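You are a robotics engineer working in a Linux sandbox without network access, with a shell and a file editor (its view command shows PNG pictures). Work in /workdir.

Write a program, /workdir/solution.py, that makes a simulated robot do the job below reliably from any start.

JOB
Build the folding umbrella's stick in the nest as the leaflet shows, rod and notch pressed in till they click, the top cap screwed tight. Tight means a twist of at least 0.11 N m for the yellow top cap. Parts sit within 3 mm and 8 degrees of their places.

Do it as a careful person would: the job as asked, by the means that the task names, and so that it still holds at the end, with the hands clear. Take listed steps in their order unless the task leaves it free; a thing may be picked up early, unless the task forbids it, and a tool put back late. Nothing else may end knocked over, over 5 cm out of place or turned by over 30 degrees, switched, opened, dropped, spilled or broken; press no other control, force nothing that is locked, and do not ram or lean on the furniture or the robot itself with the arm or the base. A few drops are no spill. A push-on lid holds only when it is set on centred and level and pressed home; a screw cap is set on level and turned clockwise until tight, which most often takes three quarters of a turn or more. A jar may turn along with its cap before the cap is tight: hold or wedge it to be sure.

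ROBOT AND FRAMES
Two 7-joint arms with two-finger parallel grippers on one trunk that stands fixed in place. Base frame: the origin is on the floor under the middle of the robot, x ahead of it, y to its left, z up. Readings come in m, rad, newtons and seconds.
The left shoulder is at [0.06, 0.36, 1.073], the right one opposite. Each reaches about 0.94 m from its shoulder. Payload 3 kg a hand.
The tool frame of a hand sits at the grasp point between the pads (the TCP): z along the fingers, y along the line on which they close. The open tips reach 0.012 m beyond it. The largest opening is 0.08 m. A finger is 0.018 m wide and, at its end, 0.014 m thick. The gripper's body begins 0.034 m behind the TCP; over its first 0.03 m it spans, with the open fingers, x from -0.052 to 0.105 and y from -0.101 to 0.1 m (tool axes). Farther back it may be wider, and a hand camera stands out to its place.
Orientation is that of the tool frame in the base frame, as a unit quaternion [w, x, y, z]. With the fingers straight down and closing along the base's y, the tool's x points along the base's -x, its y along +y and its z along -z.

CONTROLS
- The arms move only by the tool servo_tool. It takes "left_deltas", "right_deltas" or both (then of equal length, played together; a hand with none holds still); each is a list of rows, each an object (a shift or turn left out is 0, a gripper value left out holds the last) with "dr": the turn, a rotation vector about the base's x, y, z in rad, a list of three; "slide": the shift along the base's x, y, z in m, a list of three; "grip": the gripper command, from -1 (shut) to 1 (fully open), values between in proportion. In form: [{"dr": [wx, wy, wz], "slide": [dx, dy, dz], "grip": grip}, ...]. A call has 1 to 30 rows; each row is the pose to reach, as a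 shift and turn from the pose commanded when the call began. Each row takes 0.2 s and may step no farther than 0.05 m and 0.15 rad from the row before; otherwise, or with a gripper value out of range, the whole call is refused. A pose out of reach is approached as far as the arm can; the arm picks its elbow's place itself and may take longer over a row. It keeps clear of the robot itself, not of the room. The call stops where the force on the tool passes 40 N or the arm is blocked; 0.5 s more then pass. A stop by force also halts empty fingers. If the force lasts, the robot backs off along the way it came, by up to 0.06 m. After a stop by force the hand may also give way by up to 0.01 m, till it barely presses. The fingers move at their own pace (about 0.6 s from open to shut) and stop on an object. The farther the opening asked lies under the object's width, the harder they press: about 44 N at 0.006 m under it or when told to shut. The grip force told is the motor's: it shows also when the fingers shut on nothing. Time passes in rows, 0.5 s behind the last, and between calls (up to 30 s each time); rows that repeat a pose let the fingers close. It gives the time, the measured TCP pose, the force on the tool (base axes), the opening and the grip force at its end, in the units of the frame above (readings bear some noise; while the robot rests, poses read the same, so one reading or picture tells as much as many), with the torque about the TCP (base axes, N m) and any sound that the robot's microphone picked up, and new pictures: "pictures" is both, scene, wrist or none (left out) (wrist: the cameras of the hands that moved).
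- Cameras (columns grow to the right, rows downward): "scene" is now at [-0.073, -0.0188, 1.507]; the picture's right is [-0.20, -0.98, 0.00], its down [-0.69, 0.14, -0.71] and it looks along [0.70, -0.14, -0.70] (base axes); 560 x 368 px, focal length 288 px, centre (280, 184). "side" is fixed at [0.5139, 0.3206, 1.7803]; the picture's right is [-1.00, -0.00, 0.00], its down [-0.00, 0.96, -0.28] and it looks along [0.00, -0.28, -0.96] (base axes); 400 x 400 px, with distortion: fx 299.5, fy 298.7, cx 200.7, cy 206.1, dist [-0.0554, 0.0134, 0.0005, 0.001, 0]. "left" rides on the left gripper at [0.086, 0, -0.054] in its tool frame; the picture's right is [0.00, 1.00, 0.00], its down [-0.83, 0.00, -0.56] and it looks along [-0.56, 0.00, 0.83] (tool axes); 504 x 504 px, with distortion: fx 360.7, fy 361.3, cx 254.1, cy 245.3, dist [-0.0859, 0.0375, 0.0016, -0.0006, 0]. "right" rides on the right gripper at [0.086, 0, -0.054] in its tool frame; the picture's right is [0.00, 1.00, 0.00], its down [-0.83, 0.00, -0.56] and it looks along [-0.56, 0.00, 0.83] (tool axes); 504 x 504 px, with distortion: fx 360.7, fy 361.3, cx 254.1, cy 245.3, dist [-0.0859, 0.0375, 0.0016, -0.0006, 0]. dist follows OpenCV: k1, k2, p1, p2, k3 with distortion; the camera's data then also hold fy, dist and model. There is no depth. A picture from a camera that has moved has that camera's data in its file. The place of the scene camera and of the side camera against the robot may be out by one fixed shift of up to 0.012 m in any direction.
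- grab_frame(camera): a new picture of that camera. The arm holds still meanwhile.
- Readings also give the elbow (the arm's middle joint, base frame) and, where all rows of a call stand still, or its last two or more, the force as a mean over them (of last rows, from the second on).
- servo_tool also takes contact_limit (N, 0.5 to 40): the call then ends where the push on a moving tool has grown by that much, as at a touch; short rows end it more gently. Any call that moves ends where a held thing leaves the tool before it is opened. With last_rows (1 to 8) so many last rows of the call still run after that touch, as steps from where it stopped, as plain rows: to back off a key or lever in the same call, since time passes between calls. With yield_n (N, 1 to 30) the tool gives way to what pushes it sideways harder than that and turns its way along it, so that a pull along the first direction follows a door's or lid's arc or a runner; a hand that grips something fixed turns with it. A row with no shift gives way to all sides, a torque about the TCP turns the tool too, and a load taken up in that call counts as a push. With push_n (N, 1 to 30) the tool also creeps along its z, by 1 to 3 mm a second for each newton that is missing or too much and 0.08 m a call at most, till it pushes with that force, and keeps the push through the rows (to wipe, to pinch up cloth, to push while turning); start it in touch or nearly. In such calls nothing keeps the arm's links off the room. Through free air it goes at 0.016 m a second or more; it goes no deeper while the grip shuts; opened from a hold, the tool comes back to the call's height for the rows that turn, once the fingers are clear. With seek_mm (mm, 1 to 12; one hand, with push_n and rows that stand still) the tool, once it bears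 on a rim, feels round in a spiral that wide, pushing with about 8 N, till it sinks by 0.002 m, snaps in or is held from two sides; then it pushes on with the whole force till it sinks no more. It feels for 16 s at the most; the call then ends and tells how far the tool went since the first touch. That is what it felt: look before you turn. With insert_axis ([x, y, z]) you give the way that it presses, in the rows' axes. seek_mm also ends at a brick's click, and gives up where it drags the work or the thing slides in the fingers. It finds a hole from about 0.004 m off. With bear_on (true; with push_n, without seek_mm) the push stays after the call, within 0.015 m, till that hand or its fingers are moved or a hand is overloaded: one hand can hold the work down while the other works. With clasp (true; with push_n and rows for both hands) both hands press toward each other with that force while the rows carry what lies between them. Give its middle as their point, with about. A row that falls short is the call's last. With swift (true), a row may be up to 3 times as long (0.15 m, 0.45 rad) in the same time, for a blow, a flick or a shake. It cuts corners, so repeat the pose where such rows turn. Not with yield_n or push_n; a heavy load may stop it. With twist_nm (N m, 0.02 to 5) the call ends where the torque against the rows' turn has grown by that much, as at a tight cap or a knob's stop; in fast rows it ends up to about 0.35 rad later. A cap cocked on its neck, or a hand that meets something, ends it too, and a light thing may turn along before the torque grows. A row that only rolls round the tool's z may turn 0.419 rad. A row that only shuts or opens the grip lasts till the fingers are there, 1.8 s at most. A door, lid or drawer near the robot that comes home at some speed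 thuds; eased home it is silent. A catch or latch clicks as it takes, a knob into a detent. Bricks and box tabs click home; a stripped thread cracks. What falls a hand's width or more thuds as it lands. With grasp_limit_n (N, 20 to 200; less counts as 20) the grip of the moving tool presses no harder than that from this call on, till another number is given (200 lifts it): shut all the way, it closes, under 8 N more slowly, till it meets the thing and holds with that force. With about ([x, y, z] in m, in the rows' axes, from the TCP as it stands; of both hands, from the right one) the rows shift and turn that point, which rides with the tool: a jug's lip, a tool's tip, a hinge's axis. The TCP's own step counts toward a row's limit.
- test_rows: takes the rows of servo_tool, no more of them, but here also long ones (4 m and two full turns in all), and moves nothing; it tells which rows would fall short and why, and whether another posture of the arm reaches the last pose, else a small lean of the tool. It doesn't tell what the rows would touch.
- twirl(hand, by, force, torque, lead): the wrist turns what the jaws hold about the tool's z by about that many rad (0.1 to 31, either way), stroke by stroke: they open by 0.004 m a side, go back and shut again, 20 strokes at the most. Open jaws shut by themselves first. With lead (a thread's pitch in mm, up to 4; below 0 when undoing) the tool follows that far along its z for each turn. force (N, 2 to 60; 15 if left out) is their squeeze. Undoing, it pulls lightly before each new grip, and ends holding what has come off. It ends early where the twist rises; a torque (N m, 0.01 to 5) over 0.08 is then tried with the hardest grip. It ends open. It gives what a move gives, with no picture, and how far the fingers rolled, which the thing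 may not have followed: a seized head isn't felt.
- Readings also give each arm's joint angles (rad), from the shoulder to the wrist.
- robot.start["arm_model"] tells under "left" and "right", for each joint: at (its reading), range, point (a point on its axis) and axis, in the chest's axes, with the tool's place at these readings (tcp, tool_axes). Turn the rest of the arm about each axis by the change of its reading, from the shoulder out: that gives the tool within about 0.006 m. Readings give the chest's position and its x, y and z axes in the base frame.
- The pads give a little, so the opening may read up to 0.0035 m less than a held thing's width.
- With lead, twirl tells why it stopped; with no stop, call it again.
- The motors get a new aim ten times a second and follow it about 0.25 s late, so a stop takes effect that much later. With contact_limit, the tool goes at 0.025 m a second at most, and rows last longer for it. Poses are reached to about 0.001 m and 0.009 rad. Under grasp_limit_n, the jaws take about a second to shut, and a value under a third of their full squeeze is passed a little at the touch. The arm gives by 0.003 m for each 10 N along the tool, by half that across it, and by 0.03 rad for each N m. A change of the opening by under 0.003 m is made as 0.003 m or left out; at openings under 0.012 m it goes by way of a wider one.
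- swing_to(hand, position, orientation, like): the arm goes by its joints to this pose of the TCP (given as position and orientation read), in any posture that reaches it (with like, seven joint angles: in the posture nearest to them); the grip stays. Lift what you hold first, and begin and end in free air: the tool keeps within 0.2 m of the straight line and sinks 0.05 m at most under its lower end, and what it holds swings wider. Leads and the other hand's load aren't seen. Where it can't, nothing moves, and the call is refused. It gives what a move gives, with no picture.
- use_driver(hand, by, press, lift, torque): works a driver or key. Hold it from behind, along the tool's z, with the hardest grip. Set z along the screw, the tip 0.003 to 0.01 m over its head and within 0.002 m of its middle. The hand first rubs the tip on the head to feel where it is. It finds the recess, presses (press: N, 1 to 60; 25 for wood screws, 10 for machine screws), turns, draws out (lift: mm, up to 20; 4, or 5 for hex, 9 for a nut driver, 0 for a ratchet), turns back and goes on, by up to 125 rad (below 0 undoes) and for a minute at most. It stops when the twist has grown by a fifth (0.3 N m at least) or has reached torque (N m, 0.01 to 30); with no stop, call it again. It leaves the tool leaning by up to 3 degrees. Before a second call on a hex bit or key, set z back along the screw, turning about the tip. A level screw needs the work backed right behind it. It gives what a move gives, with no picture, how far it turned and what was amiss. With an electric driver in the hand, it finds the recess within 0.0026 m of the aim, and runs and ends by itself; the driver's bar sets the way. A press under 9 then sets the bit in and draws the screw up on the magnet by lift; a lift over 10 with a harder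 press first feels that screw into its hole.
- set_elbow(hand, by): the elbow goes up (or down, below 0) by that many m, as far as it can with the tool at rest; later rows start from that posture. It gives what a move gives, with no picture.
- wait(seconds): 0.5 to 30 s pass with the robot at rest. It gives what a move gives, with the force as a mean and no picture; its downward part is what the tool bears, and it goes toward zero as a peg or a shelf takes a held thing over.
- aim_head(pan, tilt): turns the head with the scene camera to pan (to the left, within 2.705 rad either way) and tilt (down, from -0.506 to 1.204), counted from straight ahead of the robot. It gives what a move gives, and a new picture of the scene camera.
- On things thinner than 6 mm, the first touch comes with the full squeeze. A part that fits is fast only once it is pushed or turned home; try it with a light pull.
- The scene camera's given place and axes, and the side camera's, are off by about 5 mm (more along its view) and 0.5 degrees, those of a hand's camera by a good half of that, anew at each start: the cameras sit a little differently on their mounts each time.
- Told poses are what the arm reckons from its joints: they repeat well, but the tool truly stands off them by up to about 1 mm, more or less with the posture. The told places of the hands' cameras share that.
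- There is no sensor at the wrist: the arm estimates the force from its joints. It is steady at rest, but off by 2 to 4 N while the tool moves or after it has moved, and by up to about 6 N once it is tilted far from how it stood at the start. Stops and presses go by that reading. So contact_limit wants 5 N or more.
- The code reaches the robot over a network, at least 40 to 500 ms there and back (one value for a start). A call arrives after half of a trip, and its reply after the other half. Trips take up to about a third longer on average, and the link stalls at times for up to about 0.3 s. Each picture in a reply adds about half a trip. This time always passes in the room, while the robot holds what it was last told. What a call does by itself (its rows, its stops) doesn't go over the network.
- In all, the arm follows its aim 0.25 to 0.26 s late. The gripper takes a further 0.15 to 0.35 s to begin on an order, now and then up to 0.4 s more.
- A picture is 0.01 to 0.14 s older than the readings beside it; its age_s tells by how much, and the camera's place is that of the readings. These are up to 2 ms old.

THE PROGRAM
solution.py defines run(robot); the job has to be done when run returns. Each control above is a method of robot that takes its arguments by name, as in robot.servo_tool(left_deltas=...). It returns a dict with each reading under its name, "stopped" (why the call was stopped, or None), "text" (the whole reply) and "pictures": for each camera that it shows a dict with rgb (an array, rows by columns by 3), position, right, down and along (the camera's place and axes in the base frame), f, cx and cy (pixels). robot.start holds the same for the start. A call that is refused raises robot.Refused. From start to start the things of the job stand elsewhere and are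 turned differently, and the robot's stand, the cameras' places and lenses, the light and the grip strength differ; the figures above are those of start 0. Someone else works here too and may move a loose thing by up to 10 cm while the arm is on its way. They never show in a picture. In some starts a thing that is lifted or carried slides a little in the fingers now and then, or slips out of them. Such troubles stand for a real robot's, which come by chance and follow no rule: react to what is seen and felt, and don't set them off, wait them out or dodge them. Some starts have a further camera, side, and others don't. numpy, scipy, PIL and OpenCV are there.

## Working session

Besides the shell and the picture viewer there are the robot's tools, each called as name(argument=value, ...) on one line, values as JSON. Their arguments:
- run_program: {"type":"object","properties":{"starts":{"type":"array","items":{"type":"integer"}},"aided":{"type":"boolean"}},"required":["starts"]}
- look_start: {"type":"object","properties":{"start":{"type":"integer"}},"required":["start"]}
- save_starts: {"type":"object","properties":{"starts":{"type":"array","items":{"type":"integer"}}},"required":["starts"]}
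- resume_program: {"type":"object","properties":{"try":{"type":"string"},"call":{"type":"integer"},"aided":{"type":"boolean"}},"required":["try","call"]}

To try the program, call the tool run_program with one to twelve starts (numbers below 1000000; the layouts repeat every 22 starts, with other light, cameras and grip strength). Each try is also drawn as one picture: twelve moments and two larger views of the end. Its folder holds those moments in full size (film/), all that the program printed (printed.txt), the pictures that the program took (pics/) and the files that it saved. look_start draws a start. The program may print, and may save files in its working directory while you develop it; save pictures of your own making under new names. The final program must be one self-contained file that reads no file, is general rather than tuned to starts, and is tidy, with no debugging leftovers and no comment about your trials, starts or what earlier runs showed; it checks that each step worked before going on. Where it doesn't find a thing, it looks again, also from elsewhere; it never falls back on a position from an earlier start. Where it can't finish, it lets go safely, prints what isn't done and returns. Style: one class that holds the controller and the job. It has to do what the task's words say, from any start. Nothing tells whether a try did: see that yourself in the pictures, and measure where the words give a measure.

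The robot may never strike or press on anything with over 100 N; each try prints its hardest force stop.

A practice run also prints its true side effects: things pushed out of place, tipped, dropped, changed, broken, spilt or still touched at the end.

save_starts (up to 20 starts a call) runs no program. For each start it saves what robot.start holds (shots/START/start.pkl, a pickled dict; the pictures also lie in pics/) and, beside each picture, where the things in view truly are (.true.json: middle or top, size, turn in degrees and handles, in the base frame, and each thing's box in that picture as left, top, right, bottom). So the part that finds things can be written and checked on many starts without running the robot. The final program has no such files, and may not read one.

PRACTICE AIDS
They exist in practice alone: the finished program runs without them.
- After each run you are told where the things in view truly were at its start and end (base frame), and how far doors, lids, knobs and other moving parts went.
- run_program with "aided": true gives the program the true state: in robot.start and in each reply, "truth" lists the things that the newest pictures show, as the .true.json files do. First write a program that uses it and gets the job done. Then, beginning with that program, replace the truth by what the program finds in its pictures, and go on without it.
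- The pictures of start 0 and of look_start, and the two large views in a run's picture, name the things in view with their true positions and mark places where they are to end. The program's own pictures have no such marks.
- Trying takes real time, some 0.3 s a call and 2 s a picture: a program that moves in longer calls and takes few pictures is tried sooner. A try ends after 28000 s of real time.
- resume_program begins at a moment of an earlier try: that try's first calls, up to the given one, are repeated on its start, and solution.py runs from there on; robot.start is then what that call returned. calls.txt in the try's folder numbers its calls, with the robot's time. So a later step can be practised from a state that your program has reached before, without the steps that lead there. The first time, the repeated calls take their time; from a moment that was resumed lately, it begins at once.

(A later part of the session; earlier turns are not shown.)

```bash
cd /workdir; mkdir -p tools v; cat > tools/ov.py <<'E'
import pickle,json,sys,numpy as np,cv2,glob
from PIL import Image
ids=list(range(24))+[44]
for i in ids:
    s=pickle.load(open(f'shots/{i}/start.pkl','rb'))
    t=json.load(open(f'shots/{i}/pics/000_scene.true.json'))
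    print('==',i,list(s['pictures']),s['left_position'],s['right_position'],s['chest position'],s['head pan, tilt'])
    for th in t['things']:
        print('   ',th['name'],th['centre'],th.get('size'),th.get('yaw'),th.get('tilt'),th.get('foot_top_z'))
E
python3 tools/ov.py
```

```text
== 0 ['scene', 'right', 'left', 'side'] [0.4814, 0.0597, 0.9685] [0.4825, -0.4443, 0.9752] [0.0001, -0.0001, 1.0729] [-0.202, 0.775]
    yellow handle [0.574, -0.312, 0.743] [0.032, 0.032, 0.046] 70.0 0 [0.72, 0.766]
    silver tube [0.76, -0.156, 0.784] [0.013, 0.014, 0.104] -95.0 0 [0.732, 0.836]
    black tube [0.754, -0.215, 0.787] [0.017, 0.018, 0.11] -95.0 0 [0.732, 0.842]
    blue runner [0.692, -0.278, 0.75] [0.031, 0.031, 0.036] -107.0 0 [0.732, 0.768]
    white rosette [0.677, -0.209, 0.744] [0.038, 0.038, 0.004] -95.0 0 [0.742, 0.746]
    thin inner rod [0.765, -0.096, 0.792] [0.007, 0.007, 0.12] -95.0 0 [0.732, 0.852]
    grey notch [0.729, -0.353, 0.735] [0.031, 0.031, 0.03] -63.0 0 [0.72, 0.75]
    yellow top cap [0.563, -0.159, 0.728] [0.025, 0.025, 0.017] 45.0 0 [0.72, 0.737]
    handle nest [0.72, 0.03, 0.736] [0.11, 0.09, 0.032] -90.0 0 [0.72, 0.752]
    stick leaflet [0.689, 0.355, 0.853] [0.42, 0.193, 0.265] -84.0 0 [0.72, 0.985]
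    stick parts board [0.717, -0.182, 0.737] [0.25, 0.15, 0.034] -95.0 0 [0.72, 0.754]
    stretcher [0.828, 0.189, 0.721] None None None None
== 1 ['scene', 'right', 'left', 'side'] [0.6026, 0.3388, 1.011] [0.5917, -0.2229, 0.9668] [-0.0001, 0.0, 1.0731] [0.079, 0.764]
    yellow handle [0.748, -0.179, 0.743] [0.032, 0.032, 0.046] -107.0 0 [0.72, 0.766]
    silver tube [0.78, 0.03, 0.784] [0.013, 0.014, 0.104] -90.0 0 [0.732, 0.836]
    black tube [0.78, -0.03, 0.787] [0.017, 0.018, 0.11] -90.0 0 [0.732, 0.842]
    blue runner [0.848, -0.112, 0.733] [0.031, 0.031, 0.036] -89.0 78 [0.711, 0.756]
    white rosette [0.702, -0.03, 0.744] [0.038, 0.038, 0.004] -90.0 0 [0.742, 0.746]
    thin inner rod [0.78, 0.09, 0.792] [0.007, 0.007, 0.12] -90.0 0 [0.732, 0.852]
    grey notch [0.64, 0.113, 0.735] [0.031, 0.031, 0.03] 45.0 0 [0.72, 0.75]
    yellow top cap [0.853, -0.019, 0.728] [0.025, 0.025, 0.017] 153.0 0 [0.72, 0.737]
    stick leaflet [0.745, 0.527, 0.853] [0.42, 0.193, 0.265] -89.0 0 [0.72, 0.985]
    handle nest [0.77, 0.23, 0.736] [0.11, 0.09, 0.032] -90.0 0 [0.72, 0.752]
    stick parts board [0.74, 0.0, 0.737] [0.25, 0.15, 0.034] -90.0 0 [0.72, 0.754]
    stretcher [0.878, 0.389, 0.721] None None None None
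    stretcher [0.896, 0.385, 0.721] None None None None
    stretcher [0.912, 0.381, 0.721] None None None None
    handle of the blue end nippers [0.904, -0.043, 0.725] None None None None
    stretcher [0.93, 0.389, 0.721] None None None None
== 2 ['scene', 'right', 'left', 'side'] [0.546, 0.1656, 1.0496] [0.5589, -0.3971, 1.0665] [0.0001, -0.0001, 1.0732] [-0.086, 0.801]
    yellow handle [0.759, -0.063, 0.736] [0.032, 0.032, 0.046] -88.0 90 [0.718, 0.754]
    silver tube [0.68, -0.12, 0.784] [0.013, 0.014, 0.104] -90.0 0 [0.732, 0.836]
    black tube [0.68, -0.18, 0.787] [0.017, 0.018, 0.11] -90.0 0 [0.732, 0.842]
    blue runner [0.573, -0.008, 0.738] [0.031, 0.031, 0.036] 60.0 0 [0.72, 0.756]
    white rosette [0.602, -0.18, 0.744] [0.038, 0.038, 0.004] -90.0 0 [0.742, 0.746]
    thin inner rod [0.68, -0.06, 0.792] [0.007, 0.007, 0.12] -90.0 0 [0.732, 0.852]
    grey notch [0.748, -0.189, 0.735] [0.031, 0.031, 0.03] 30.0 0 [0.72, 0.75]
    yellow top cap [0.54, -0.137, 0.728] [0.025, 0.025, 0.017] -70.0 0 [0.72, 0.737]
    stick leaflet [0.635, 0.371, 0.853] [0.42, 0.193, 0.265] -90.0 0 [0.72, 0.985]
    handle nest [0.67, 0.08, 0.736] [0.11, 0.09, 0.032] -90.0 0 [0.72, 0.752]
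    stretcher [0.778, 0.239, 0.721] None None None None
    stretcher [0.796, 0.235, 0.721] None None None None
    stretcher [0.812, 0.231, 0.721] None None None None
    stick parts board [0.64, -0.15, 0.737] [0.25, 0.15, 0.034] -90.0 0 [0.72, 0.754]
    stretcher [0.83, 0.239, 0.721] None None None None
== 3 ['scene', 'right', 'left', 'side'] [0.4806, 0.0632, 1.0434] [0.5682, -0.3289, 1.0681] [-0.0, -0.0, 1.0729] [-0.227, 0.796]
    yellow handle [0.563, -0.039, 0.743] [0.032, 0.032, 0.046] 91.0 0 [0.72, 0.766]
    silver tube [0.679, -0.177, 0.784] [0.013, 0.014, 0.104] -90.0 0 [0.732, 0.836]
    black tube [0.679, -0.237, 0.787] [0.017, 0.018, 0.11] -90.0 0 [0.732, 0.842]
    blue runner [0.653, -0.377, 0.738] [0.031, 0.031, 0.036] -52.0 0 [0.72, 0.756]
    white rosette [0.601, -0.237, 0.744] [0.038, 0.038, 0.004] -90.0 0 [0.742, 0.746]
    thin inner rod [0.679, -0.117, 0.792] [0.007, 0.007, 0.12] -90.0 0 [0.732, 0.852]
    grey notch [0.638, -0.049, 0.732] [0.031, 0.031, 0.03] 93.0 138 [0.709, 0.756]
    yellow top cap [0.687, -0.071, 0.734] [0.025, 0.025, 0.017] -147.0 41 [0.716, 0.752]
    handle nest [0.67, 0.03, 0.736] [0.11, 0.09, 0.032] -90.0 0 [0.72, 0.752]
    stick parts board [0.639, -0.207, 0.737] [0.25, 0.15, 0.034] -90.0 0 [0.72, 0.754]
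    stick leaflet [0.634, 0.351, 0.853] [0.42, 0.193, 0.265] -88.0 0 [0.72, 0.985]
    handle of the blue end nippers [0.804, -0.243, 0.725] None None None None
    blue end nippers [0.822, -0.25, 0.725] [0.1, 0.029, 0.01] -118.0 0 [0.72, 0.73]
== 4 ['scene', 'right', 'left', 'side'] [0.5653, 0.2529, 1.013] [0.6472, -0.1905, 1.0207] [-0.0001, -0.0001, 1.0732] [-0.325, 0.695]
    yellow handle [0.794, -0.01, 0.743] [0.032, 0.032, 0.046] -28.0 0 [0.72, 0.766]
    silver tube [0.723, -0.011, 0.784] [0.013, 0.014, 0.104] -89.0 0 [0.732, 0.836]
    black tube [0.724, -0.071, 0.787] [0.017, 0.018, 0.11] -89.0 0 [0.732, 0.842]
    blue runner [0.663, -0.185, 0.733] [0.031, 0.031, 0.036] 91.0 78 [0.715, 0.752]
    white rosette [0.646, -0.072, 0.744] [0.038, 0.038, 0.004] -89.0 0 [0.742, 0.746]
    thin inner rod [0.722, 0.049, 0.792] [0.007, 0.007, 0.12] -89.0 0 [0.732, 0.852]
    grey notch [0.641, 0.118, 0.732] [0.031, 0.031, 0.03] 109.0 138 [0.707, 0.758]
    yellow top cap [0.567, -0.045, 0.728] [0.025, 0.025, 0.017] -26.0 0 [0.72, 0.737]
    handle nest [0.72, 0.18, 0.736] [0.11, 0.09, 0.032] -90.0 0 [0.72, 0.752]
    stick parts board [0.683, -0.041, 0.737] [0.25, 0.15, 0.034] -89.0 0 [0.72, 0.754]
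    stick leaflet [0.681, 0.5, 0.853] [0.42, 0.193, 0.265] -88.0 0 [0.72, 0.985]
    handle of the blue end nippers [0.854, -0.093, 0.725] None None None None
    blue end nippers [0.872, -0.1, 0.725] [0.1, 0.029, 0.01] -118.0 0 [0.72, 0.73]
    stretcher [0.828, 0.339, 0.721] None None None None
    stretcher [0.846, 0.335, 0.721] None None None None
    stretcher [0.862, 0.331, 0.721] None None None None
== 5 ['scene', 'right', 'left', 'side'] [0.6781, 0.1661, 0.9902] [0.4719, -0.353, 1.0308] [0.0, 0.0, 1.073] [-0.054, 0.822]
    yellow handle [0.754, -0.023, 0.736] [0.032, 0.032, 0.046] -46.0 90 [0.714, 0.758]
    silver tube [0.686, -0.146, 0.784] [0.013, 0.014, 0.104] -92.0 0 [0.732, 0.836]
    black tube [0.684, -0.206, 0.787] [0.017, 0.018, 0.11] -92.0 0 [0.732, 0.842]
    blue runner [0.738, -0.2, 0.738] [0.031, 0.031, 0.036] 43.0 0 [0.72, 0.756]
    white rosette [0.606, -0.203, 0.744] [0.038, 0.038, 0.004] -92.0 0 [0.742, 0.746]
    thin inner rod [0.688, -0.086, 0.792] [0.007, 0.007, 0.12] -92.0 0 [0.732, 0.852]
    grey notch [0.536, -0.267, 0.735] [0.031, 0.031, 0.03] -67.0 0 [0.72, 0.75]
    yellow top cap [0.523, -0.049, 0.728] [0.025, 0.025, 0.017] 44.0 0 [0.72, 0.737]
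    handle nest [0.67, 0.08, 0.736] [0.11, 0.09, 0.032] -90.0 0 [0.72, 0.752]
    stick leaflet [0.65, 0.381, 0.853] [0.42, 0.193, 0.265] -91.0 0 [0.72, 0.985]
    stretcher [0.778, 0.239, 0.721] None None None None
    stretcher [0.796, 0.235, 0.721] None None None None
    spare end of the long tie wire [0.775, 0.071, 0.72] None None None None
    stretcher [0.812, 0.231, 0.721] None None None None
    stretcher [0.83, 0.239, 0.721] None None None None
    stretcher [0.846, 0.235, 0.721] None None None None
== 6 ['scene', 'right', 'left', 'side'] [0.61, 0.1098, 1.0061] [0.4847, -0.3516, 1.0012] [0.0001, 0.0001, 1.0729] [-0.106, 0.785]
    yellow handle [0.572, -0.307, 0.743] [0.032, 0.032, 0.046] 18.0 0 [0.72, 0.766]
    silver tube [0.73, -0.17, 0.784] [0.013, 0.014, 0.104] -90.0 0 [0.732, 0.836]
    black tube [0.73, -0.23, 0.787] [0.017, 0.018, 0.11] -90.0 0 [0.732, 0.842]
    blue runner [0.661, -0.151, 0.75] [0.031, 0.031, 0.036] 54.0 0 [0.732, 0.768]
    white rosette [0.652, -0.23, 0.744] [0.038, 0.038, 0.004] -90.0 0 [0.742, 0.746]
    thin inner rod [0.73, -0.11, 0.792] [0.007, 0.007, 0.12] -90.0 0 [0.732, 0.852]
    grey notch [0.651, -0.023, 0.735] [0.031, 0.031, 0.03] 124.0 180 [0.72, 0.75]
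    yellow top cap [0.793, -0.175, 0.728] [0.025, 0.025, 0.017] 42.0 0 [0.72, 0.737]
    handle nest [0.72, 0.03, 0.736] [0.11, 0.09, 0.032] -90.0 0 [0.72, 0.752]
    stick leaflet [0.675, 0.367, 0.853] [0.42, 0.193, 0.265] -90.0 0 [0.72, 0.985]
    stretcher [0.828, 0.189, 0.721] None None None None
    stick parts board [0.69, -0.2, 0.737] [0.25, 0.15, 0.034] -90.0 0 [0.72, 0.754]
    stretcher [0.846, 0.185, 0.721] None None None None
    stretcher [0.862, 0.181, 0.721] None None None None
    stretcher [0.88, 0.189, 0.721] None None None None
    stretcher [0.896, 0.185, 0.721] None None None None
== 7 ['scene', 'right', 'left', 'side'] [0.5099, 0.173, 0.9628] [0.4772, -0.2982, 1.0411] [0.0, -0.0, 1.073] [-0.12, 0.77]
    yellow handle [0.794, -0.074, 0.743] [0.032, 0.032, 0.046] -58.0 0 [0.72, 0.766]
    silver tube [0.736, -0.085, 0.784] [0.013, 0.014, 0.104] -91.0 0 [0.732, 0.836]
    black tube [0.734, -0.145, 0.787] [0.017, 0.018, 0.11] -91.0 0 [0.732, 0.842]
    blue runner [0.742, 0.03, 0.738] [0.031, 0.031, 0.036] -98.0 0 [0.72, 0.756]
    white rosette [0.656, -0.143, 0.744] [0.038, 0.038, 0.004] -91.0 0 [0.742, 0.746]
    thin inner rod [0.737, -0.025, 0.792] [0.007, 0.007, 0.12] -91.0 0 [0.732, 0.852]
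    grey notch [0.609, -0.066, 0.736] [0.031, 0.031, 0.03] 142.0 5 [0.719, 0.753]
    yellow top cap [0.716, -0.234, 0.74] [0.025, 0.025, 0.017] 147.0 0 [0.732, 0.749]
    handle nest [0.72, 0.13, 0.736] [0.11, 0.09, 0.032] -90.0 0 [0.72, 0.752]
    stick leaflet [0.693, 0.47, 0.853] [0.42, 0.193, 0.265] -89.0 0 [0.72, 0.985]
    stick parts board [0.695, -0.114, 0.737] [0.25, 0.15, 0.034] -91.0 0 [0.72, 0.754]
    stretcher [0.828, 0.289, 0.721] None None None None
    stretcher [0.846, 0.285, 0.721] None None None None
    stretcher [0.862, 0.281, 0.721] None None None None
== 8 ['scene', 'right', 'left', 'side'] [0.5257, 0.1692, 1.0173] [0.5243, -0.2501, 1.0499] [-0.0002, 0.0002, 1.0731] [0.068, 0.784]
    yellow handle [0.691, -0.163, 0.743] [0.032, 0.032, 0.046] -137.0 0 [0.72, 0.766]
    silver tube [0.751, 0.038, 0.784] [0.013, 0.014, 0.104] -93.0 0 [0.732, 0.836]
    black tube [0.748, -0.022, 0.787] [0.017, 0.018, 0.11] -93.0 0 [0.732, 0.842]
    blue runner [0.619, 0.055, 0.738] [0.031, 0.031, 0.036] 177.0 0 [0.72, 0.756]
    white rosette [0.67, -0.018, 0.744] [0.038, 0.038, 0.004] -93.0 0 [0.742, 0.746]
    thin inner rod [0.753, 0.098, 0.792] [0.007, 0.007, 0.12] -93.0 0 [0.732, 0.852]
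    grey notch [0.591, -0.081, 0.735] [0.031, 0.031, 0.03] -84.0 0 [0.72, 0.75]
    yellow top cap [0.76, -0.168, 0.728] [0.025, 0.025, 0.017] 119.0 0 [0.72, 0.737]
    handle nest [0.72, 0.23, 0.736] [0.11, 0.09, 0.032] -90.0 0 [0.72, 0.752]
    stick parts board [0.709, 0.01, 0.737] [0.25, 0.15, 0.034] -93.0 0 [0.72, 0.754]
== 9 ['scene', 'right', 'left', 'side'] [0.5943, 0.224, 0.9971] [0.635, -0.2916, 0.9768] [0.0002, 0.0, 1.0729] [-0.035, 0.805]
    yellow handle [0.703, 0.103, 0.744] [0.032, 0.032, 0.046] 164.0 60 [0.713, 0.775]
    silver tube [0.7, -0.021, 0.784] [0.013, 0.014, 0.104] -89.0 0 [0.732, 0.836]
    black tube [0.701, -0.081, 0.787] [0.017, 0.018, 0.11] -89.0 0 [0.732, 0.842]
    blue runner [0.733, -0.138, 0.75] [0.031, 0.031, 0.036] -63.0 0 [0.732, 0.768]
    white rosette [0.623, -0.082, 0.744] [0.038, 0.038, 0.004] -89.0 0 [0.742, 0.746]
    thin inner rod [0.7, 0.039, 0.792] [0.007, 0.007, 0.12] -89.0 0 [0.732, 0.852]
    grey notch [0.616, -0.222, 0.735] [0.031, 0.031, 0.03] -32.0 0 [0.72, 0.75]
    yellow top cap [0.536, -0.211, 0.728] [0.025, 0.025, 0.017] -41.0 0 [0.72, 0.737]
    handle nest [0.67, 0.18, 0.736] [0.11, 0.09, 0.032] -90.0 0 [0.72, 0.752]
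    stick leaflet [0.621, 0.469, 0.853] [0.42, 0.193, 0.265] -90.0 0 [0.72, 0.985]
    stick parts board [0.661, -0.052, 0.737] [0.25, 0.15, 0.034] -89.0 0 [0.72, 0.754]
    stretcher [0.778, 0.339, 0.721] None None None None
    stretcher [0.796, 0.335, 0.721] None None None None
    handle of the blue end nippers [0.804, -0.093, 0.725] None None None None
    blue end nippers [0.822, -0.1, 0.725] [0.1, 0.029, 0.01] -118.0 0 [0.72, 0.73]
    stretcher [0.812, 0.331, 0.721] None None None None
== 10 ['scene', 'right', 'left', 'side'] [0.4799, 0.0714, 1.0445] [0.4492, -0.3003, 1.0083] [0.0, -0.0002, 1.0731] [-0.049, 0.78]
    yellow handle [0.621, -0.2, 0.743] [0.032, 0.032, 0.046] 104.0 0 [0.72, 0.766]
    silver tube [0.803, -0.129, 0.784] [0.013, 0.014, 0.104] -86.0 0 [0.732, 0.836]
    black tube [0.807, -0.189, 0.787] [0.017, 0.018, 0.11] -86.0 0 [0.732, 0.842]
    blue runner [0.791, -0.307, 0.738] [0.031, 0.031, 0.036] -143.0 0 [0.72, 0.756]
    white rosette [0.729, -0.194, 0.744] [0.038, 0.038, 0.004] -86.0 0 [0.742, 0.746]
    thin inner rod [0.8, -0.069, 0.792] [0.007, 0.007, 0.12] -86.0 0 [0.732, 0.852]
    grey notch [0.665, -0.096, 0.735] [0.031, 0.031, 0.03] 32.0 0 [0.72, 0.75]
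    yellow top cap [0.692, -0.302, 0.728] [0.025, 0.025, 0.017] 79.0 0 [0.72, 0.737]
    handle nest [0.77, 0.08, 0.736] [0.11, 0.09, 0.032] -90.0 0 [0.72, 0.752]
    stick parts board [0.765, -0.161, 0.737] [0.25, 0.15, 0.034] -86.0 0 [0.72, 0.754]
== 11 ['scene', 'right', 'left', 'side'] [0.4943, 0.2018, 0.9764] [0.5457, -0.1874, 1.042] [-0.0001, 0.0001, 1.0729] [-0.101, 0.817]
    yellow handle [0.581, -0.02, 0.743] [0.032, 0.032, 0.046] -129.0 0 [0.72, 0.766]
    silver tube [0.73, -0.02, 0.784] [0.013, 0.014, 0.104] -90.0 0 [0.732, 0.836]
    black tube [0.73, -0.08, 0.787] [0.017, 0.018, 0.11] -90.0 0 [0.732, 0.842]
    blue runner [0.778, -0.006, 0.738] [0.031, 0.031, 0.036] 75.0 0 [0.72, 0.756]
    white rosette [0.652, -0.08, 0.744] [0.038, 0.038, 0.004] -90.0 0 [0.742, 0.746]
    thin inner rod [0.73, 0.04, 0.792] [0.007, 0.007, 0.12] -90.0 0 [0.732, 0.852]
    grey notch [0.74, 0.091, 0.735] [0.031, 0.031, 0.03] 58.0 0 [0.72, 0.75]
    yellow top cap [0.731, -0.197, 0.728] [0.025, 0.025, 0.017] 38.0 0 [0.72, 0.737]
    handle nest [0.72, 0.18, 0.736] [0.11, 0.09, 0.032] -90.0 0 [0.72, 0.752]
    stick parts board [0.69, -0.05, 0.737] [0.25, 0.15, 0.034] -90.0 0 [0.72, 0.754]
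    stick leaflet [0.688, 0.514, 0.853] [0.42, 0.193, 0.265] -93.0 0 [0.72, 0.985]
    stretcher [0.828, 0.339, 0.721] None None None None
== 12 ['scene', 'right', 'left', 'side'] [0.4936, 0.1592, 0.9861] [0.494, -0.2337, 1.0543] [-0.0001, -0.0002, 1.0729] [-0.096, 0.785]
    yellow handle [0.707, -0.21, 0.755] [0.032, 0.032, 0.046] -101.0 0 [0.732, 0.778]
    silver tube [0.729, -0.073, 0.784] [0.013, 0.014, 0.104] -84.0 0 [0.732, 0.836]
    black tube [0.735, -0.132, 0.787] [0.017, 0.018, 0.11] -84.0 0 [0.732, 0.842]
    blue runner [0.788, -0.176, 0.738] [0.031, 0.031, 0.036] -11.0 0 [0.72, 0.756]
< truncated lines 184-187 >
... yellow top cap [0.602, -0.11, 0.728] [0.025, 0.025, 0.017] 101.0 0 [0.72, 0.737]
    handle nest [0.72, 0.13, 0.736] [0.11, 0.09, 0.032] -90.0 0 [0.72, 0.752]
    stick leaflet [0.7, 0.421, 0.853] [0.42, 0.193, 0.265] -93.0 0 [0.72, 0.985]
    stick parts board [0.692, -0.106, 0.737] [0.25, 0.15, 0.034] -84.0 0 [0.72, 0.754]
    stretcher [0.828, 0.289, 0.721] None None None None
== 13 ['scene', 'right', 'left', 'side'] [0.5557, 0.2569, 1.0357] [0.4752, -0.2001, 1.0207] [0.0, 0.0001, 1.073] [0.033, 0.826]
    yellow handle [0.636, 0.141, 0.743] [0.032, 0.032, 0.046] -4.0 0 [0.72, 0.766]
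    silver tube [0.68, 0.03, 0.784] [0.013, 0.014, 0.104] -90.0 0 [0.732, 0.836]
    black tube [0.68, -0.03, 0.787] [0.017, 0.018, 0.11] -90.0 0 [0.732, 0.842]
    blue runner [0.606, -0.14, 0.738] [0.031, 0.031, 0.036] -155.0 0 [0.72, 0.756]
    white rosette [0.602, -0.03, 0.744] [0.038, 0.038, 0.004] -90.0 0 [0.742, 0.746]
    thin inner rod [0.68, 0.09, 0.792] [0.007, 0.007, 0.12] -90.0 0 [0.732, 0.852]
    grey notch [0.746, -0.117, 0.735] [0.031, 0.031, 0.03] 53.0 0 [0.72, 0.75]
    yellow top cap [0.524, 0.1, 0.728] [0.025, 0.025, 0.017] 95.0 0 [0.72, 0.737]
    handle nest [0.67, 0.23, 0.736] [0.11, 0.09, 0.032] -90.0 0 [0.72, 0.752]
    stick leaflet [0.638, 0.521, 0.853] [0.42, 0.193, 0.265] -90.0 0 [0.72, 0.985]
    stick parts board [0.64, 0.0, 0.737] [0.25, 0.15, 0.034] -90.0 0 [0.72, 0.754]
    stretcher [0.778, 0.389, 0.721] None None None None
    stretcher [0.796, 0.385, 0.721] None None None None
    stretcher [0.812, 0.381, 0.721] None None None None
    single notch [0.855, 0.22, 0.726] [0.024, 0.024, 0.013] -90.0 0 [0.72, 0.733]
    stretcher [0.83, 0.389, 0.721] None None None None
== 14 ['scene', 'right', 'left', 'side'] [0.4078, 0.0473, 1.0507] [0.4131, -0.3112, 0.9701] [-0.0, -0.0, 1.073] [-0.255, 0.782]
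    yellow handle [0.582, -0.189, 0.743] [0.032, 0.032, 0.046] 35.0 0 [0.72, 0.766]
    silver tube [0.754, -0.185, 0.784] [0.013, 0.014, 0.104] -89.0 0 [0.732, 0.836]
    black tube [0.755, -0.245, 0.787] [0.017, 0.018, 0.11] -89.0 0 [0.732, 0.842]
    blue runner [0.801, -0.166, 0.738] [0.031, 0.031, 0.036] 110.0 0 [0.72, 0.756]
    white rosette [0.677, -0.246, 0.744] [0.038, 0.038, 0.004] -89.0 0 [0.742, 0.746]
    thin inner rod [0.754, -0.125, 0.792] [0.007, 0.007, 0.12] -89.0 0 [0.732, 0.852]
    grey notch [0.728, -0.078, 0.736] [0.031, 0.031, 0.03] 175.0 5 [0.719, 0.752]
    yellow top cap [0.659, -0.351, 0.734] [0.025, 0.025, 0.017] -28.0 42 [0.716, 0.752]
    stick parts board [0.715, -0.216, 0.737] [0.25, 0.15, 0.034] -89.0 0 [0.72, 0.754]
    handle nest [0.72, 0.03, 0.736] [0.11, 0.09, 0.032] -90.0 0 [0.72, 0.752]
== 15 ['scene', 'right', 'left', 'side'] [0.5892, 0.0413, 1.0326] [0.533, -0.3302, 0.9951] [-0.0001, -0.0, 1.0731] [-0.129, 0.782]
    yellow handle [0.626, -0.292, 0.755] [0.032, 0.032, 0.046] -13.0 0 [0.732, 0.778]
    silver tube [0.692, -0.155, 0.784] [0.013, 0.014, 0.104] -91.0 0 [0.732, 0.836]
    black tube [0.691, -0.215, 0.787] [0.017, 0.018, 0.11] -91.0 0 [0.732, 0.842]
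    blue runner [0.698, -0.38, 0.738] [0.031, 0.031, 0.036] 68.0 0 [0.72, 0.756]
    white rosette [0.613, -0.214, 0.744] [0.038, 0.038, 0.004] -91.0 0 [0.742, 0.746]
    thin inner rod [0.693, -0.095, 0.792] [0.007, 0.007, 0.12] -91.0 0 [0.732, 0.852]
    grey notch [0.743, -0.145, 0.736] [0.031, 0.031, 0.03] 7.0 4 [0.72, 0.752]
    yellow top cap [0.691, -0.036, 0.731] [0.025, 0.025, 0.017] -153.0 130 [0.713, 0.75]
    handle nest [0.67, 0.03, 0.736] [0.11, 0.09, 0.032] -90.0 0 [0.72, 0.752]
    stick parts board [0.652, -0.184, 0.737] [0.25, 0.15, 0.034] -91.0 0 [0.72, 0.754]
    handle of the blue end nippers [0.804, -0.243, 0.725] None None None None
    stretcher [0.778, 0.189, 0.721] None None None None
    stretcher [0.796, 0.185, 0.721] None None None None
    stick leaflet [0.652, 0.366, 0.853] [0.42, 0.193, 0.265] -91.0 0 [0.72, 0.985]
    blue end nippers [0.822, -0.25, 0.725] [0.1, 0.029, 0.01] -118.0 0 [0.72, 0.73]
    single notch [0.855, 0.02, 0.726] [0.024, 0.024, 0.013] -90.0 0 [0.72, 0.733]
== 16 ['scene', 'right', 'left', 'side'] [0.5691, 0.1397, 0.9742] [0.5823, -0.3409, 1.0542] [-0.0, 0.0001, 1.0731] [0.019, 0.836]
    yellow handle [0.757, -0.062, 0.743] [0.032, 0.032, 0.046] -71.0 0 [0.72, 0.766]
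    silver tube [0.695, -0.051, 0.784] [0.013, 0.014, 0.104] -82.0 0 [0.732, 0.836]
    black tube [0.704, -0.111, 0.787] [0.017, 0.018, 0.11] -82.0 0 [0.732, 0.842]
    blue runner [0.66, -0.225, 0.738] [0.031, 0.031, 0.036] -10.0 0 [0.72, 0.756]
    white rosette [0.627, -0.122, 0.744] [0.038, 0.038, 0.004] -82.0 0 [0.742, 0.746]
    thin inner rod [0.686, 0.008, 0.792] [0.007, 0.007, 0.12] -82.0 0 [0.732, 0.852]
    grey notch [0.519, -0.223, 0.735] [0.031, 0.031, 0.03] 172.0 0 [0.72, 0.75]
    yellow top cap [0.548, -0.074, 0.728] [0.025, 0.025, 0.017] -87.0 0 [0.72, 0.737]
    handle nest [0.67, 0.13, 0.736] [0.11, 0.09, 0.032] -90.0 0 [0.72, 0.752]
    stick parts board [0.66, -0.087, 0.737] [0.25, 0.15, 0.034] -82.0 0 [0.72, 0.754]
    stretcher [0.778, 0.289, 0.721] None None None None
    stick leaflet [0.631, 0.459, 0.853] [0.42, 0.193, 0.265] -94.0 0 [0.72, 0.985]
    stretcher [0.796, 0.285, 0.721] None None None None
    stretcher [0.812, 0.281, 0.721] None None None None
    single notch [0.855, 0.12, 0.726] [0.024, 0.024, 0.013] -90.0 0 [0.72, 0.733]
    single notch [0.855, 0.075, 0.726] [0.024, 0.024, 0.013] -75.0 0 [0.72, 0.733]
== 17 ['scene', 'right', 'left', 'side'] [0.5308, 0.2807, 1.0694] [0.6011, -0.1531, 1.0252] [-0.0001, -0.0002, 1.0731] [-0.056, 0.771]
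    yellow handle [0.661, 0.166, 0.743] [0.032, 0.032, 0.046] 90.0 0 [0.72, 0.766]
    silver tube [0.78, 0.03, 0.784] [0.013, 0.014, 0.104] -90.0 0 [0.732, 0.836]
    black tube [0.78, -0.03, 0.787] [0.017, 0.018, 0.11] -90.0 0 [0.732, 0.842]
    blue runner [0.846, -0.113, 0.738] [0.031, 0.031, 0.036] 59.0 0 [0.72, 0.756]
    white rosette [0.702, -0.03, 0.744] [0.038, 0.038, 0.004] -90.0 0 [0.742, 0.746]
    thin inner rod [0.78, 0.09, 0.792] [0.007, 0.007, 0.12] -90.0 0 [0.732, 0.852]
    grey notch [0.636, -0.108, 0.735] [0.031, 0.031, 0.03] -165.0 0 [0.72, 0.75]
    yellow top cap [0.768, -0.173, 0.728] [0.025, 0.025, 0.017] -161.0 0 [0.72, 0.737]
    stick parts board [0.74, 0.0, 0.737] [0.25, 0.15, 0.034] -90.0 0 [0.72, 0.754]
    handle nest [0.77, 0.23, 0.736] [0.11, 0.09, 0.032] -90.0 0 [0.72, 0.752]
    stick leaflet [0.735, 0.563, 0.853] [0.42, 0.193, 0.265] -93.0 0 [0.72, 0.985]
    handle of the blue end nippers [0.904, -0.043, 0.725] None None None None
== 18 ['scene', 'right', 'left', 'side'] [0.4799, 0.0701, 0.9934] [0.4106, -0.3161, 1.0117] [0.0001, 0.0001, 1.073] [-0.077, 0.754]
    yellow handle [0.641, -0.161, 0.743] [0.032, 0.032, 0.046] 12.0 0 [0.72, 0.766]
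    silver tube [0.805, -0.123, 0.784] [0.013, 0.014, 0.104] -97.0 0 [0.732, 0.836]
    black tube [0.797, -0.182, 0.787] [0.017, 0.018, 0.11] -97.0 0 [0.732, 0.842]
    blue runner [0.709, -0.318, 0.738] [0.031, 0.031, 0.036] 158.0 0 [0.72, 0.756]
    white rosette [0.72, -0.172, 0.744] [0.038, 0.038, 0.004] -97.0 0 [0.742, 0.746]
    thin inner rod [0.813, -0.063, 0.792] [0.007, 0.007, 0.12] -97.0 0 [0.732, 0.852]
    grey notch [0.619, -0.254, 0.735] [0.031, 0.031, 0.03] 176.0 0 [0.72, 0.75]
    yellow top cap [0.832, -0.281, 0.728] [0.025, 0.025, 0.017] 49.0 0 [0.72, 0.737]
    handle nest [0.77, 0.08, 0.736] [0.11, 0.09, 0.032] -90.0 0 [0.72, 0.752]
    stick leaflet [0.721, 0.379, 0.853] [0.42, 0.193, 0.265] -89.0 0 [0.72, 0.985]
    stick parts board [0.762, -0.148, 0.737] [0.25, 0.15, 0.034] -97.0 0 [0.72, 0.754]
== 19 ['scene', 'right', 'left', 'side'] [0.406, 0.0562, 1.0692] [0.525, -0.4031, 0.9836] [-0.0001, 0.0, 1.073] [-0.4, 0.611]
    yellow handle [0.601, -0.375, 0.736] [0.032, 0.032, 0.046] 174.0 90 [0.714, 0.758]
    silver tube [0.682, -0.168, 0.784] [0.013, 0.014, 0.104] -89.0 0 [0.732, 0.836]
    black tube [0.682, -0.228, 0.787] [0.017, 0.018, 0.11] -89.0 0 [0.732, 0.842]
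    blue runner [0.738, -0.271, 0.733] [0.031, 0.031, 0.036] 178.0 78 [0.715, 0.752]
    white rosette [0.604, -0.229, 0.744] [0.038, 0.038, 0.004] -89.0 0 [0.742, 0.746]
    thin inner rod [0.681, -0.108, 0.792] [0.007, 0.007, 0.12] -89.0 0 [0.732, 0.852]
    grey notch [0.728, -0.1, 0.736] [0.031, 0.031, 0.03] 69.0 5 [0.719, 0.752]
    yellow top cap [0.525, -0.125, 0.728] [0.025, 0.025, 0.017] 84.0 0 [0.72, 0.737]
    stick parts board [0.642, -0.199, 0.737] [0.25, 0.15, 0.034] -89.0 0 [0.72, 0.754]
    handle of the blue end nippers [0.804, -0.243, 0.725] None None None None
    blue end nippers [0.822, -0.25, 0.725] [0.1, 0.029, 0.01] -118.0 0 [0.72, 0.73]
    handle nest [0.67, 0.03, 0.736] [0.11, 0.09, 0.032] -90.0 0 [0.72, 0.752]
== 20 ['scene', 'right', 'left', 'side'] [0.5717, 0.1404, 0.9975] [0.5806, -0.3696, 1.0703] [-0.0001, 0.0003, 1.073] [-0.157, 0.817]
    yellow handle [0.651, -0.32, 0.736] [0.032, 0.032, 0.046] 2.0 90 [0.713, 0.758]
    silver tube [0.68, -0.12, 0.784] [0.013, 0.014, 0.104] -90.0 0 [0.732, 0.836]
    black tube [0.68, -0.18, 0.787] [0.017, 0.018, 0.11] -90.0 0 [0.732, 0.842]
    blue runner [0.74, -0.034, 0.738] [0.031, 0.031, 0.036] -124.0 0 [0.72, 0.756]
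    white rosette [0.602, -0.18, 0.744] [0.038, 0.038, 0.004] -90.0 0 [0.742, 0.746]
    thin inner rod [0.68, -0.06, 0.792] [0.007, 0.007, 0.12] -90.0 0 [0.732, 0.852]
    grey notch [0.529, -0.05, 0.735] [0.031, 0.031, 0.03] 113.0 0 [0.72, 0.75]
    yellow top cap [0.729, -0.108, 0.728] [0.025, 0.025, 0.017] -169.0 0 [0.72, 0.737]
    handle nest [0.67, 0.08, 0.736] [0.11, 0.09, 0.032] -90.0 0 [0.72, 0.752]
    stick leaflet [0.619, 0.41, 0.853] [0.42, 0.193, 0.265] -92.0 0 [0.72, 0.985]
    stretcher [0.778, 0.239, 0.721] None None None None
    stretcher [0.796, 0.235, 0.721] None None None None
    stretcher [0.812, 0.231, 0.721] None None None None
    stretcher [0.83, 0.239, 0.721] None None None None
    single notch [0.855, 0.07, 0.726] [0.024, 0.024, 0.013] -90.0 0 [0.72, 0.733]
    stretcher [0.846, 0.235, 0.721] None None None None
== 21 ['scene', 'right', 'left', 'side'] [0.5966, 0.3427, 0.9645] [0.612, -0.2132, 1.0356] [0.0, -0.0001, 1.0729] [-0.077, 0.789]
    yellow handle [0.779, 0.086, 0.743] [0.032, 0.032, 0.046] -77.0 0 [0.72, 0.766]
    silver tube [0.73, -0.02, 0.784] [0.013, 0.014, 0.104] -90.0 0 [0.732, 0.836]
    black tube [0.73, -0.08, 0.787] [0.017, 0.018, 0.11] -90.0 0 [0.732, 0.842]
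    blue runner [0.593, -0.186, 0.738] [0.031, 0.031, 0.036] -91.0 0 [0.72, 0.756]
    white rosette [0.652, -0.08, 0.744] [0.038, 0.038, 0.004] -90.0 0 [0.742, 0.746]
    thin inner rod [0.73, 0.04, 0.792] [0.007, 0.007, 0.12] -90.0 0 [0.732, 0.852]
    grey notch [0.593, 0.059, 0.735] [0.031, 0.031, 0.03] 39.0 0 [0.72, 0.75]
    yellow top cap [0.785, -0.124, 0.728] [0.025, 0.025, 0.017] -19.0 0 [0.72, 0.737]
    stick leaflet [0.689, 0.478, 0.853] [0.42, 0.193, 0.265] -96.0 0 [0.72, 0.985]
    handle nest [0.72, 0.18, 0.736] [0.11, 0.09, 0.032] -90.0 0 [0.72, 0.752]
    stretcher [0.828, 0.339, 0.721] None None None None
    stretcher [0.846, 0.335, 0.721] None None None None
    stick parts board [0.69, -0.05, 0.737] [0.25, 0.15, 0.034] -90.0 0 [0.72, 0.754]
    stretcher [0.862, 0.331, 0.721] None None None None
    umbrella rib [0.825, 0.484, 0.721] [0.537, 0.004, 0.003] -90.0 0 [0.72, 0.723]
    umbrella rib [0.843, 0.48, 0.721] [0.537, 0.004, 0.003] -90.0 0 [0.72, 0.723]
== 22 ['scene', 'right', 'left', 'side'] [0.4817, 0.0621, 1.0439] [0.4733, -0.4787, 0.9898] [0.0, -0.0001, 1.0731] [-0.539, 0.796]
    yellow handle [0.574, -0.312, 0.743] [0.032, 0.032, 0.046] 71.0 0 [0.72, 0.766]
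    silver tube [0.76, -0.156, 0.784] [0.013, 0.014, 0.104] -95.0 0 [0.732, 0.836]
    black tube [0.754, -0.215, 0.787] [0.017, 0.018, 0.11] -95.0 0 [0.732, 0.842]
    blue runner [0.692, -0.278, 0.75] [0.031, 0.031, 0.036] -107.0 0 [0.732, 0.768]
    white rosette [0.677, -0.209, 0.744] [0.038, 0.038, 0.004] -95.0 0 [0.742, 0.746]
    thin inner rod [0.765, -0.096, 0.792] [0.007, 0.007, 0.12] -95.0 0 [0.732, 0.852]
    grey notch [0.729, -0.353, 0.735] [0.031, 0.031, 0.03] -63.0 0 [0.72, 0.75]
    yellow top cap [0.563, -0.159, 0.728] [0.025, 0.025, 0.017] 45.0 0 [0.72, 0.737]
    handle nest [0.72, 0.03, 0.736] [0.11, 0.09, 0.032] -90.0 0 [0.72, 0.752]
    stick leaflet [0.689, 0.355, 0.853] [0.42, 0.193, 0.265] -84.0 0 [0.72, 0.985]
== 23 ['scene', 'right', 'left', 'side'] [0.5459, 0.2832, 1.05] [0.6316, -0.2076, 0.9746] [-0.0001, 0.0001, 1.073] [-0.03, 0.775]
    yellow handle [0.748, -0.179, 0.743] [0.032, 0.032, 0.046] -107.0 0 [0.72, 0.766]
    silver tube [0.78, 0.03, 0.784] [0.013, 0.014, 0.104] -90.0 0 [0.732, 0.836]
    black tube [0.78, -0.03, 0.787] [0.017, 0.018, 0.11] -90.0 0 [0.732, 0.842]
    blue runner [0.848, -0.112, 0.733] [0.031, 0.031, 0.036] -89.0 78 [0.711, 0.756]
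    white rosette [0.702, -0.03, 0.744] [0.038, 0.038, 0.004] -90.0 0 [0.742, 0.746]
    thin inner rod [0.78, 0.09, 0.792] [0.007, 0.007, 0.12] -90.0 0 [0.732, 0.852]
    grey notch [0.64, 0.113, 0.735] [0.031, 0.031, 0.03] 45.0 0 [0.72, 0.75]
    yellow top cap [0.853, -0.019, 0.728] [0.025, 0.025, 0.017] 153.0 0 [0.72, 0.737]
    stick parts board [0.74, 0.0, 0.737] [0.25, 0.15, 0.034] -90.0 0 [0.72, 0.754]
    handle nest [0.77, 0.23, 0.736] [0.11, 0.09, 0.032] -90.0 0 [0.72, 0.752]
    stick leaflet [0.745, 0.527, 0.853] [0.42, 0.193, 0.265] -89.0 0 [0.72, 0.985]
    handle of the blue end nippers [0.904, -0.043, 0.725] None None None None
    blue end nippers [0.922, -0.05, 0.725] [0.1, 0.029, 0.01] -118.0 0 [0.72, 0.73]
== 44 ['scene', 'right', 'left', 'side'] [0.5916, 0.017, 1.0146] [0.4247, -0.3073, 1.0517] [0.0002, 0.0, 1.0729] [-0.117, 0.782]
    yellow handle [0.574, -0.312, 0.743] [0.032, 0.032, 0.046] 70.0 0 [0.72, 0.766]
    silver tube [0.76, -0.156, 0.784] [0.013, 0.014, 0.104] -95.0 0 [0.732, 0.836]
    black tube [0.754, -0.215, 0.787] [0.017, 0.018, 0.11] -95.0 0 [0.732, 0.842]
    blue runner [0.692, -0.278, 0.75] [0.031, 0.031, 0.036] -107.0 0 [0.732, 0.768]
    white rosette [0.677, -0.209, 0.744] [0.038, 0.038, 0.004] -95.0 0 [0.742, 0.746]
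    thin inner rod [0.765, -0.096, 0.792] [0.007, 0.007, 0.12] -95.0 0 [0.732, 0.852]
    grey notch [0.729, -0.353, 0.735] [0.031, 0.031, 0.03] -63.0 0 [0.72, 0.75]
    yellow top cap [0.563, -0.159, 0.728] [0.025, 0.025, 0.017] 45.0 0 [0.72, 0.737]
    handle nest [0.72, 0.03, 0.736] [0.11, 0.09, 0.032] -90.0 0 [0.72, 0.752]
    stick parts board [0.717, -0.182, 0.737] [0.25, 0.15, 0.034] -95.0 0 [0.72, 0.754]
    stick leaflet [0.689, 0.355, 0.853] [0.42, 0.193, 0.265] -84.0 0 [0.72, 0.985]
    stretcher [0.828, 0.189, 0.721] None None None None
    stretcher [0.846, 0.185, 0.721] None None None None
    single notch [0.905, 0.02, 0.726] [0.024, 0.024, 0.013] -90.0 0 [0.72, 0.733]
    single notch [0.905, -0.025, 0.726] [0.024, 0.024, 0.013] -75.0 0 [0.72, 0.733]
    stretcher [0.862, 0.181, 0.721] None None None None
```

```bash
cd /workdir; cat > tools/mont.py <<'E'
import pickle,json,sys,numpy as np,cv2,glob
from PIL import Image
def mont(ims,cols,out):
    h=max(i.shape[0] for i in ims);w=max(i.shape[1] for i in ims)
    rows=(len(ims)+cols-1)//cols
    M=np.zeros((rows*h,cols*w,3),np.uint8)
    for k,i in enumerate(ims):
        M[(k//cols)*h:(k//cols)*h+i.shape[0],(k%cols)*w:(k%cols)*w+i.shape[1]]=i
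    Image.fromarray(M).save(out)
if __name__=='__main__':
    cam=sys.argv[1]; ids=[int(a) for a in sys.argv[3:]]
    ims=[]
    for i in ids:
        s=pickle.load(open(f'shots/{i}/start.pkl','rb'))
        im=s['pictures'][cam]['rgb'].copy()
        cv2.putText(im,str(i),(5,20),0,0.7,(255,0,0),2)
        ims.append(im)
    mont(ims,3,sys.argv[2])
E
python3 tools/mont.py left v/a.png 0 1 2 3 4 5;python3 tools/mont.py scene v/b.png 0 1 2 3 4 5 6 7 8;python3 tools/mont.py right v/c.png 0 1 2 3 4 5
```

```text
(no output)
```

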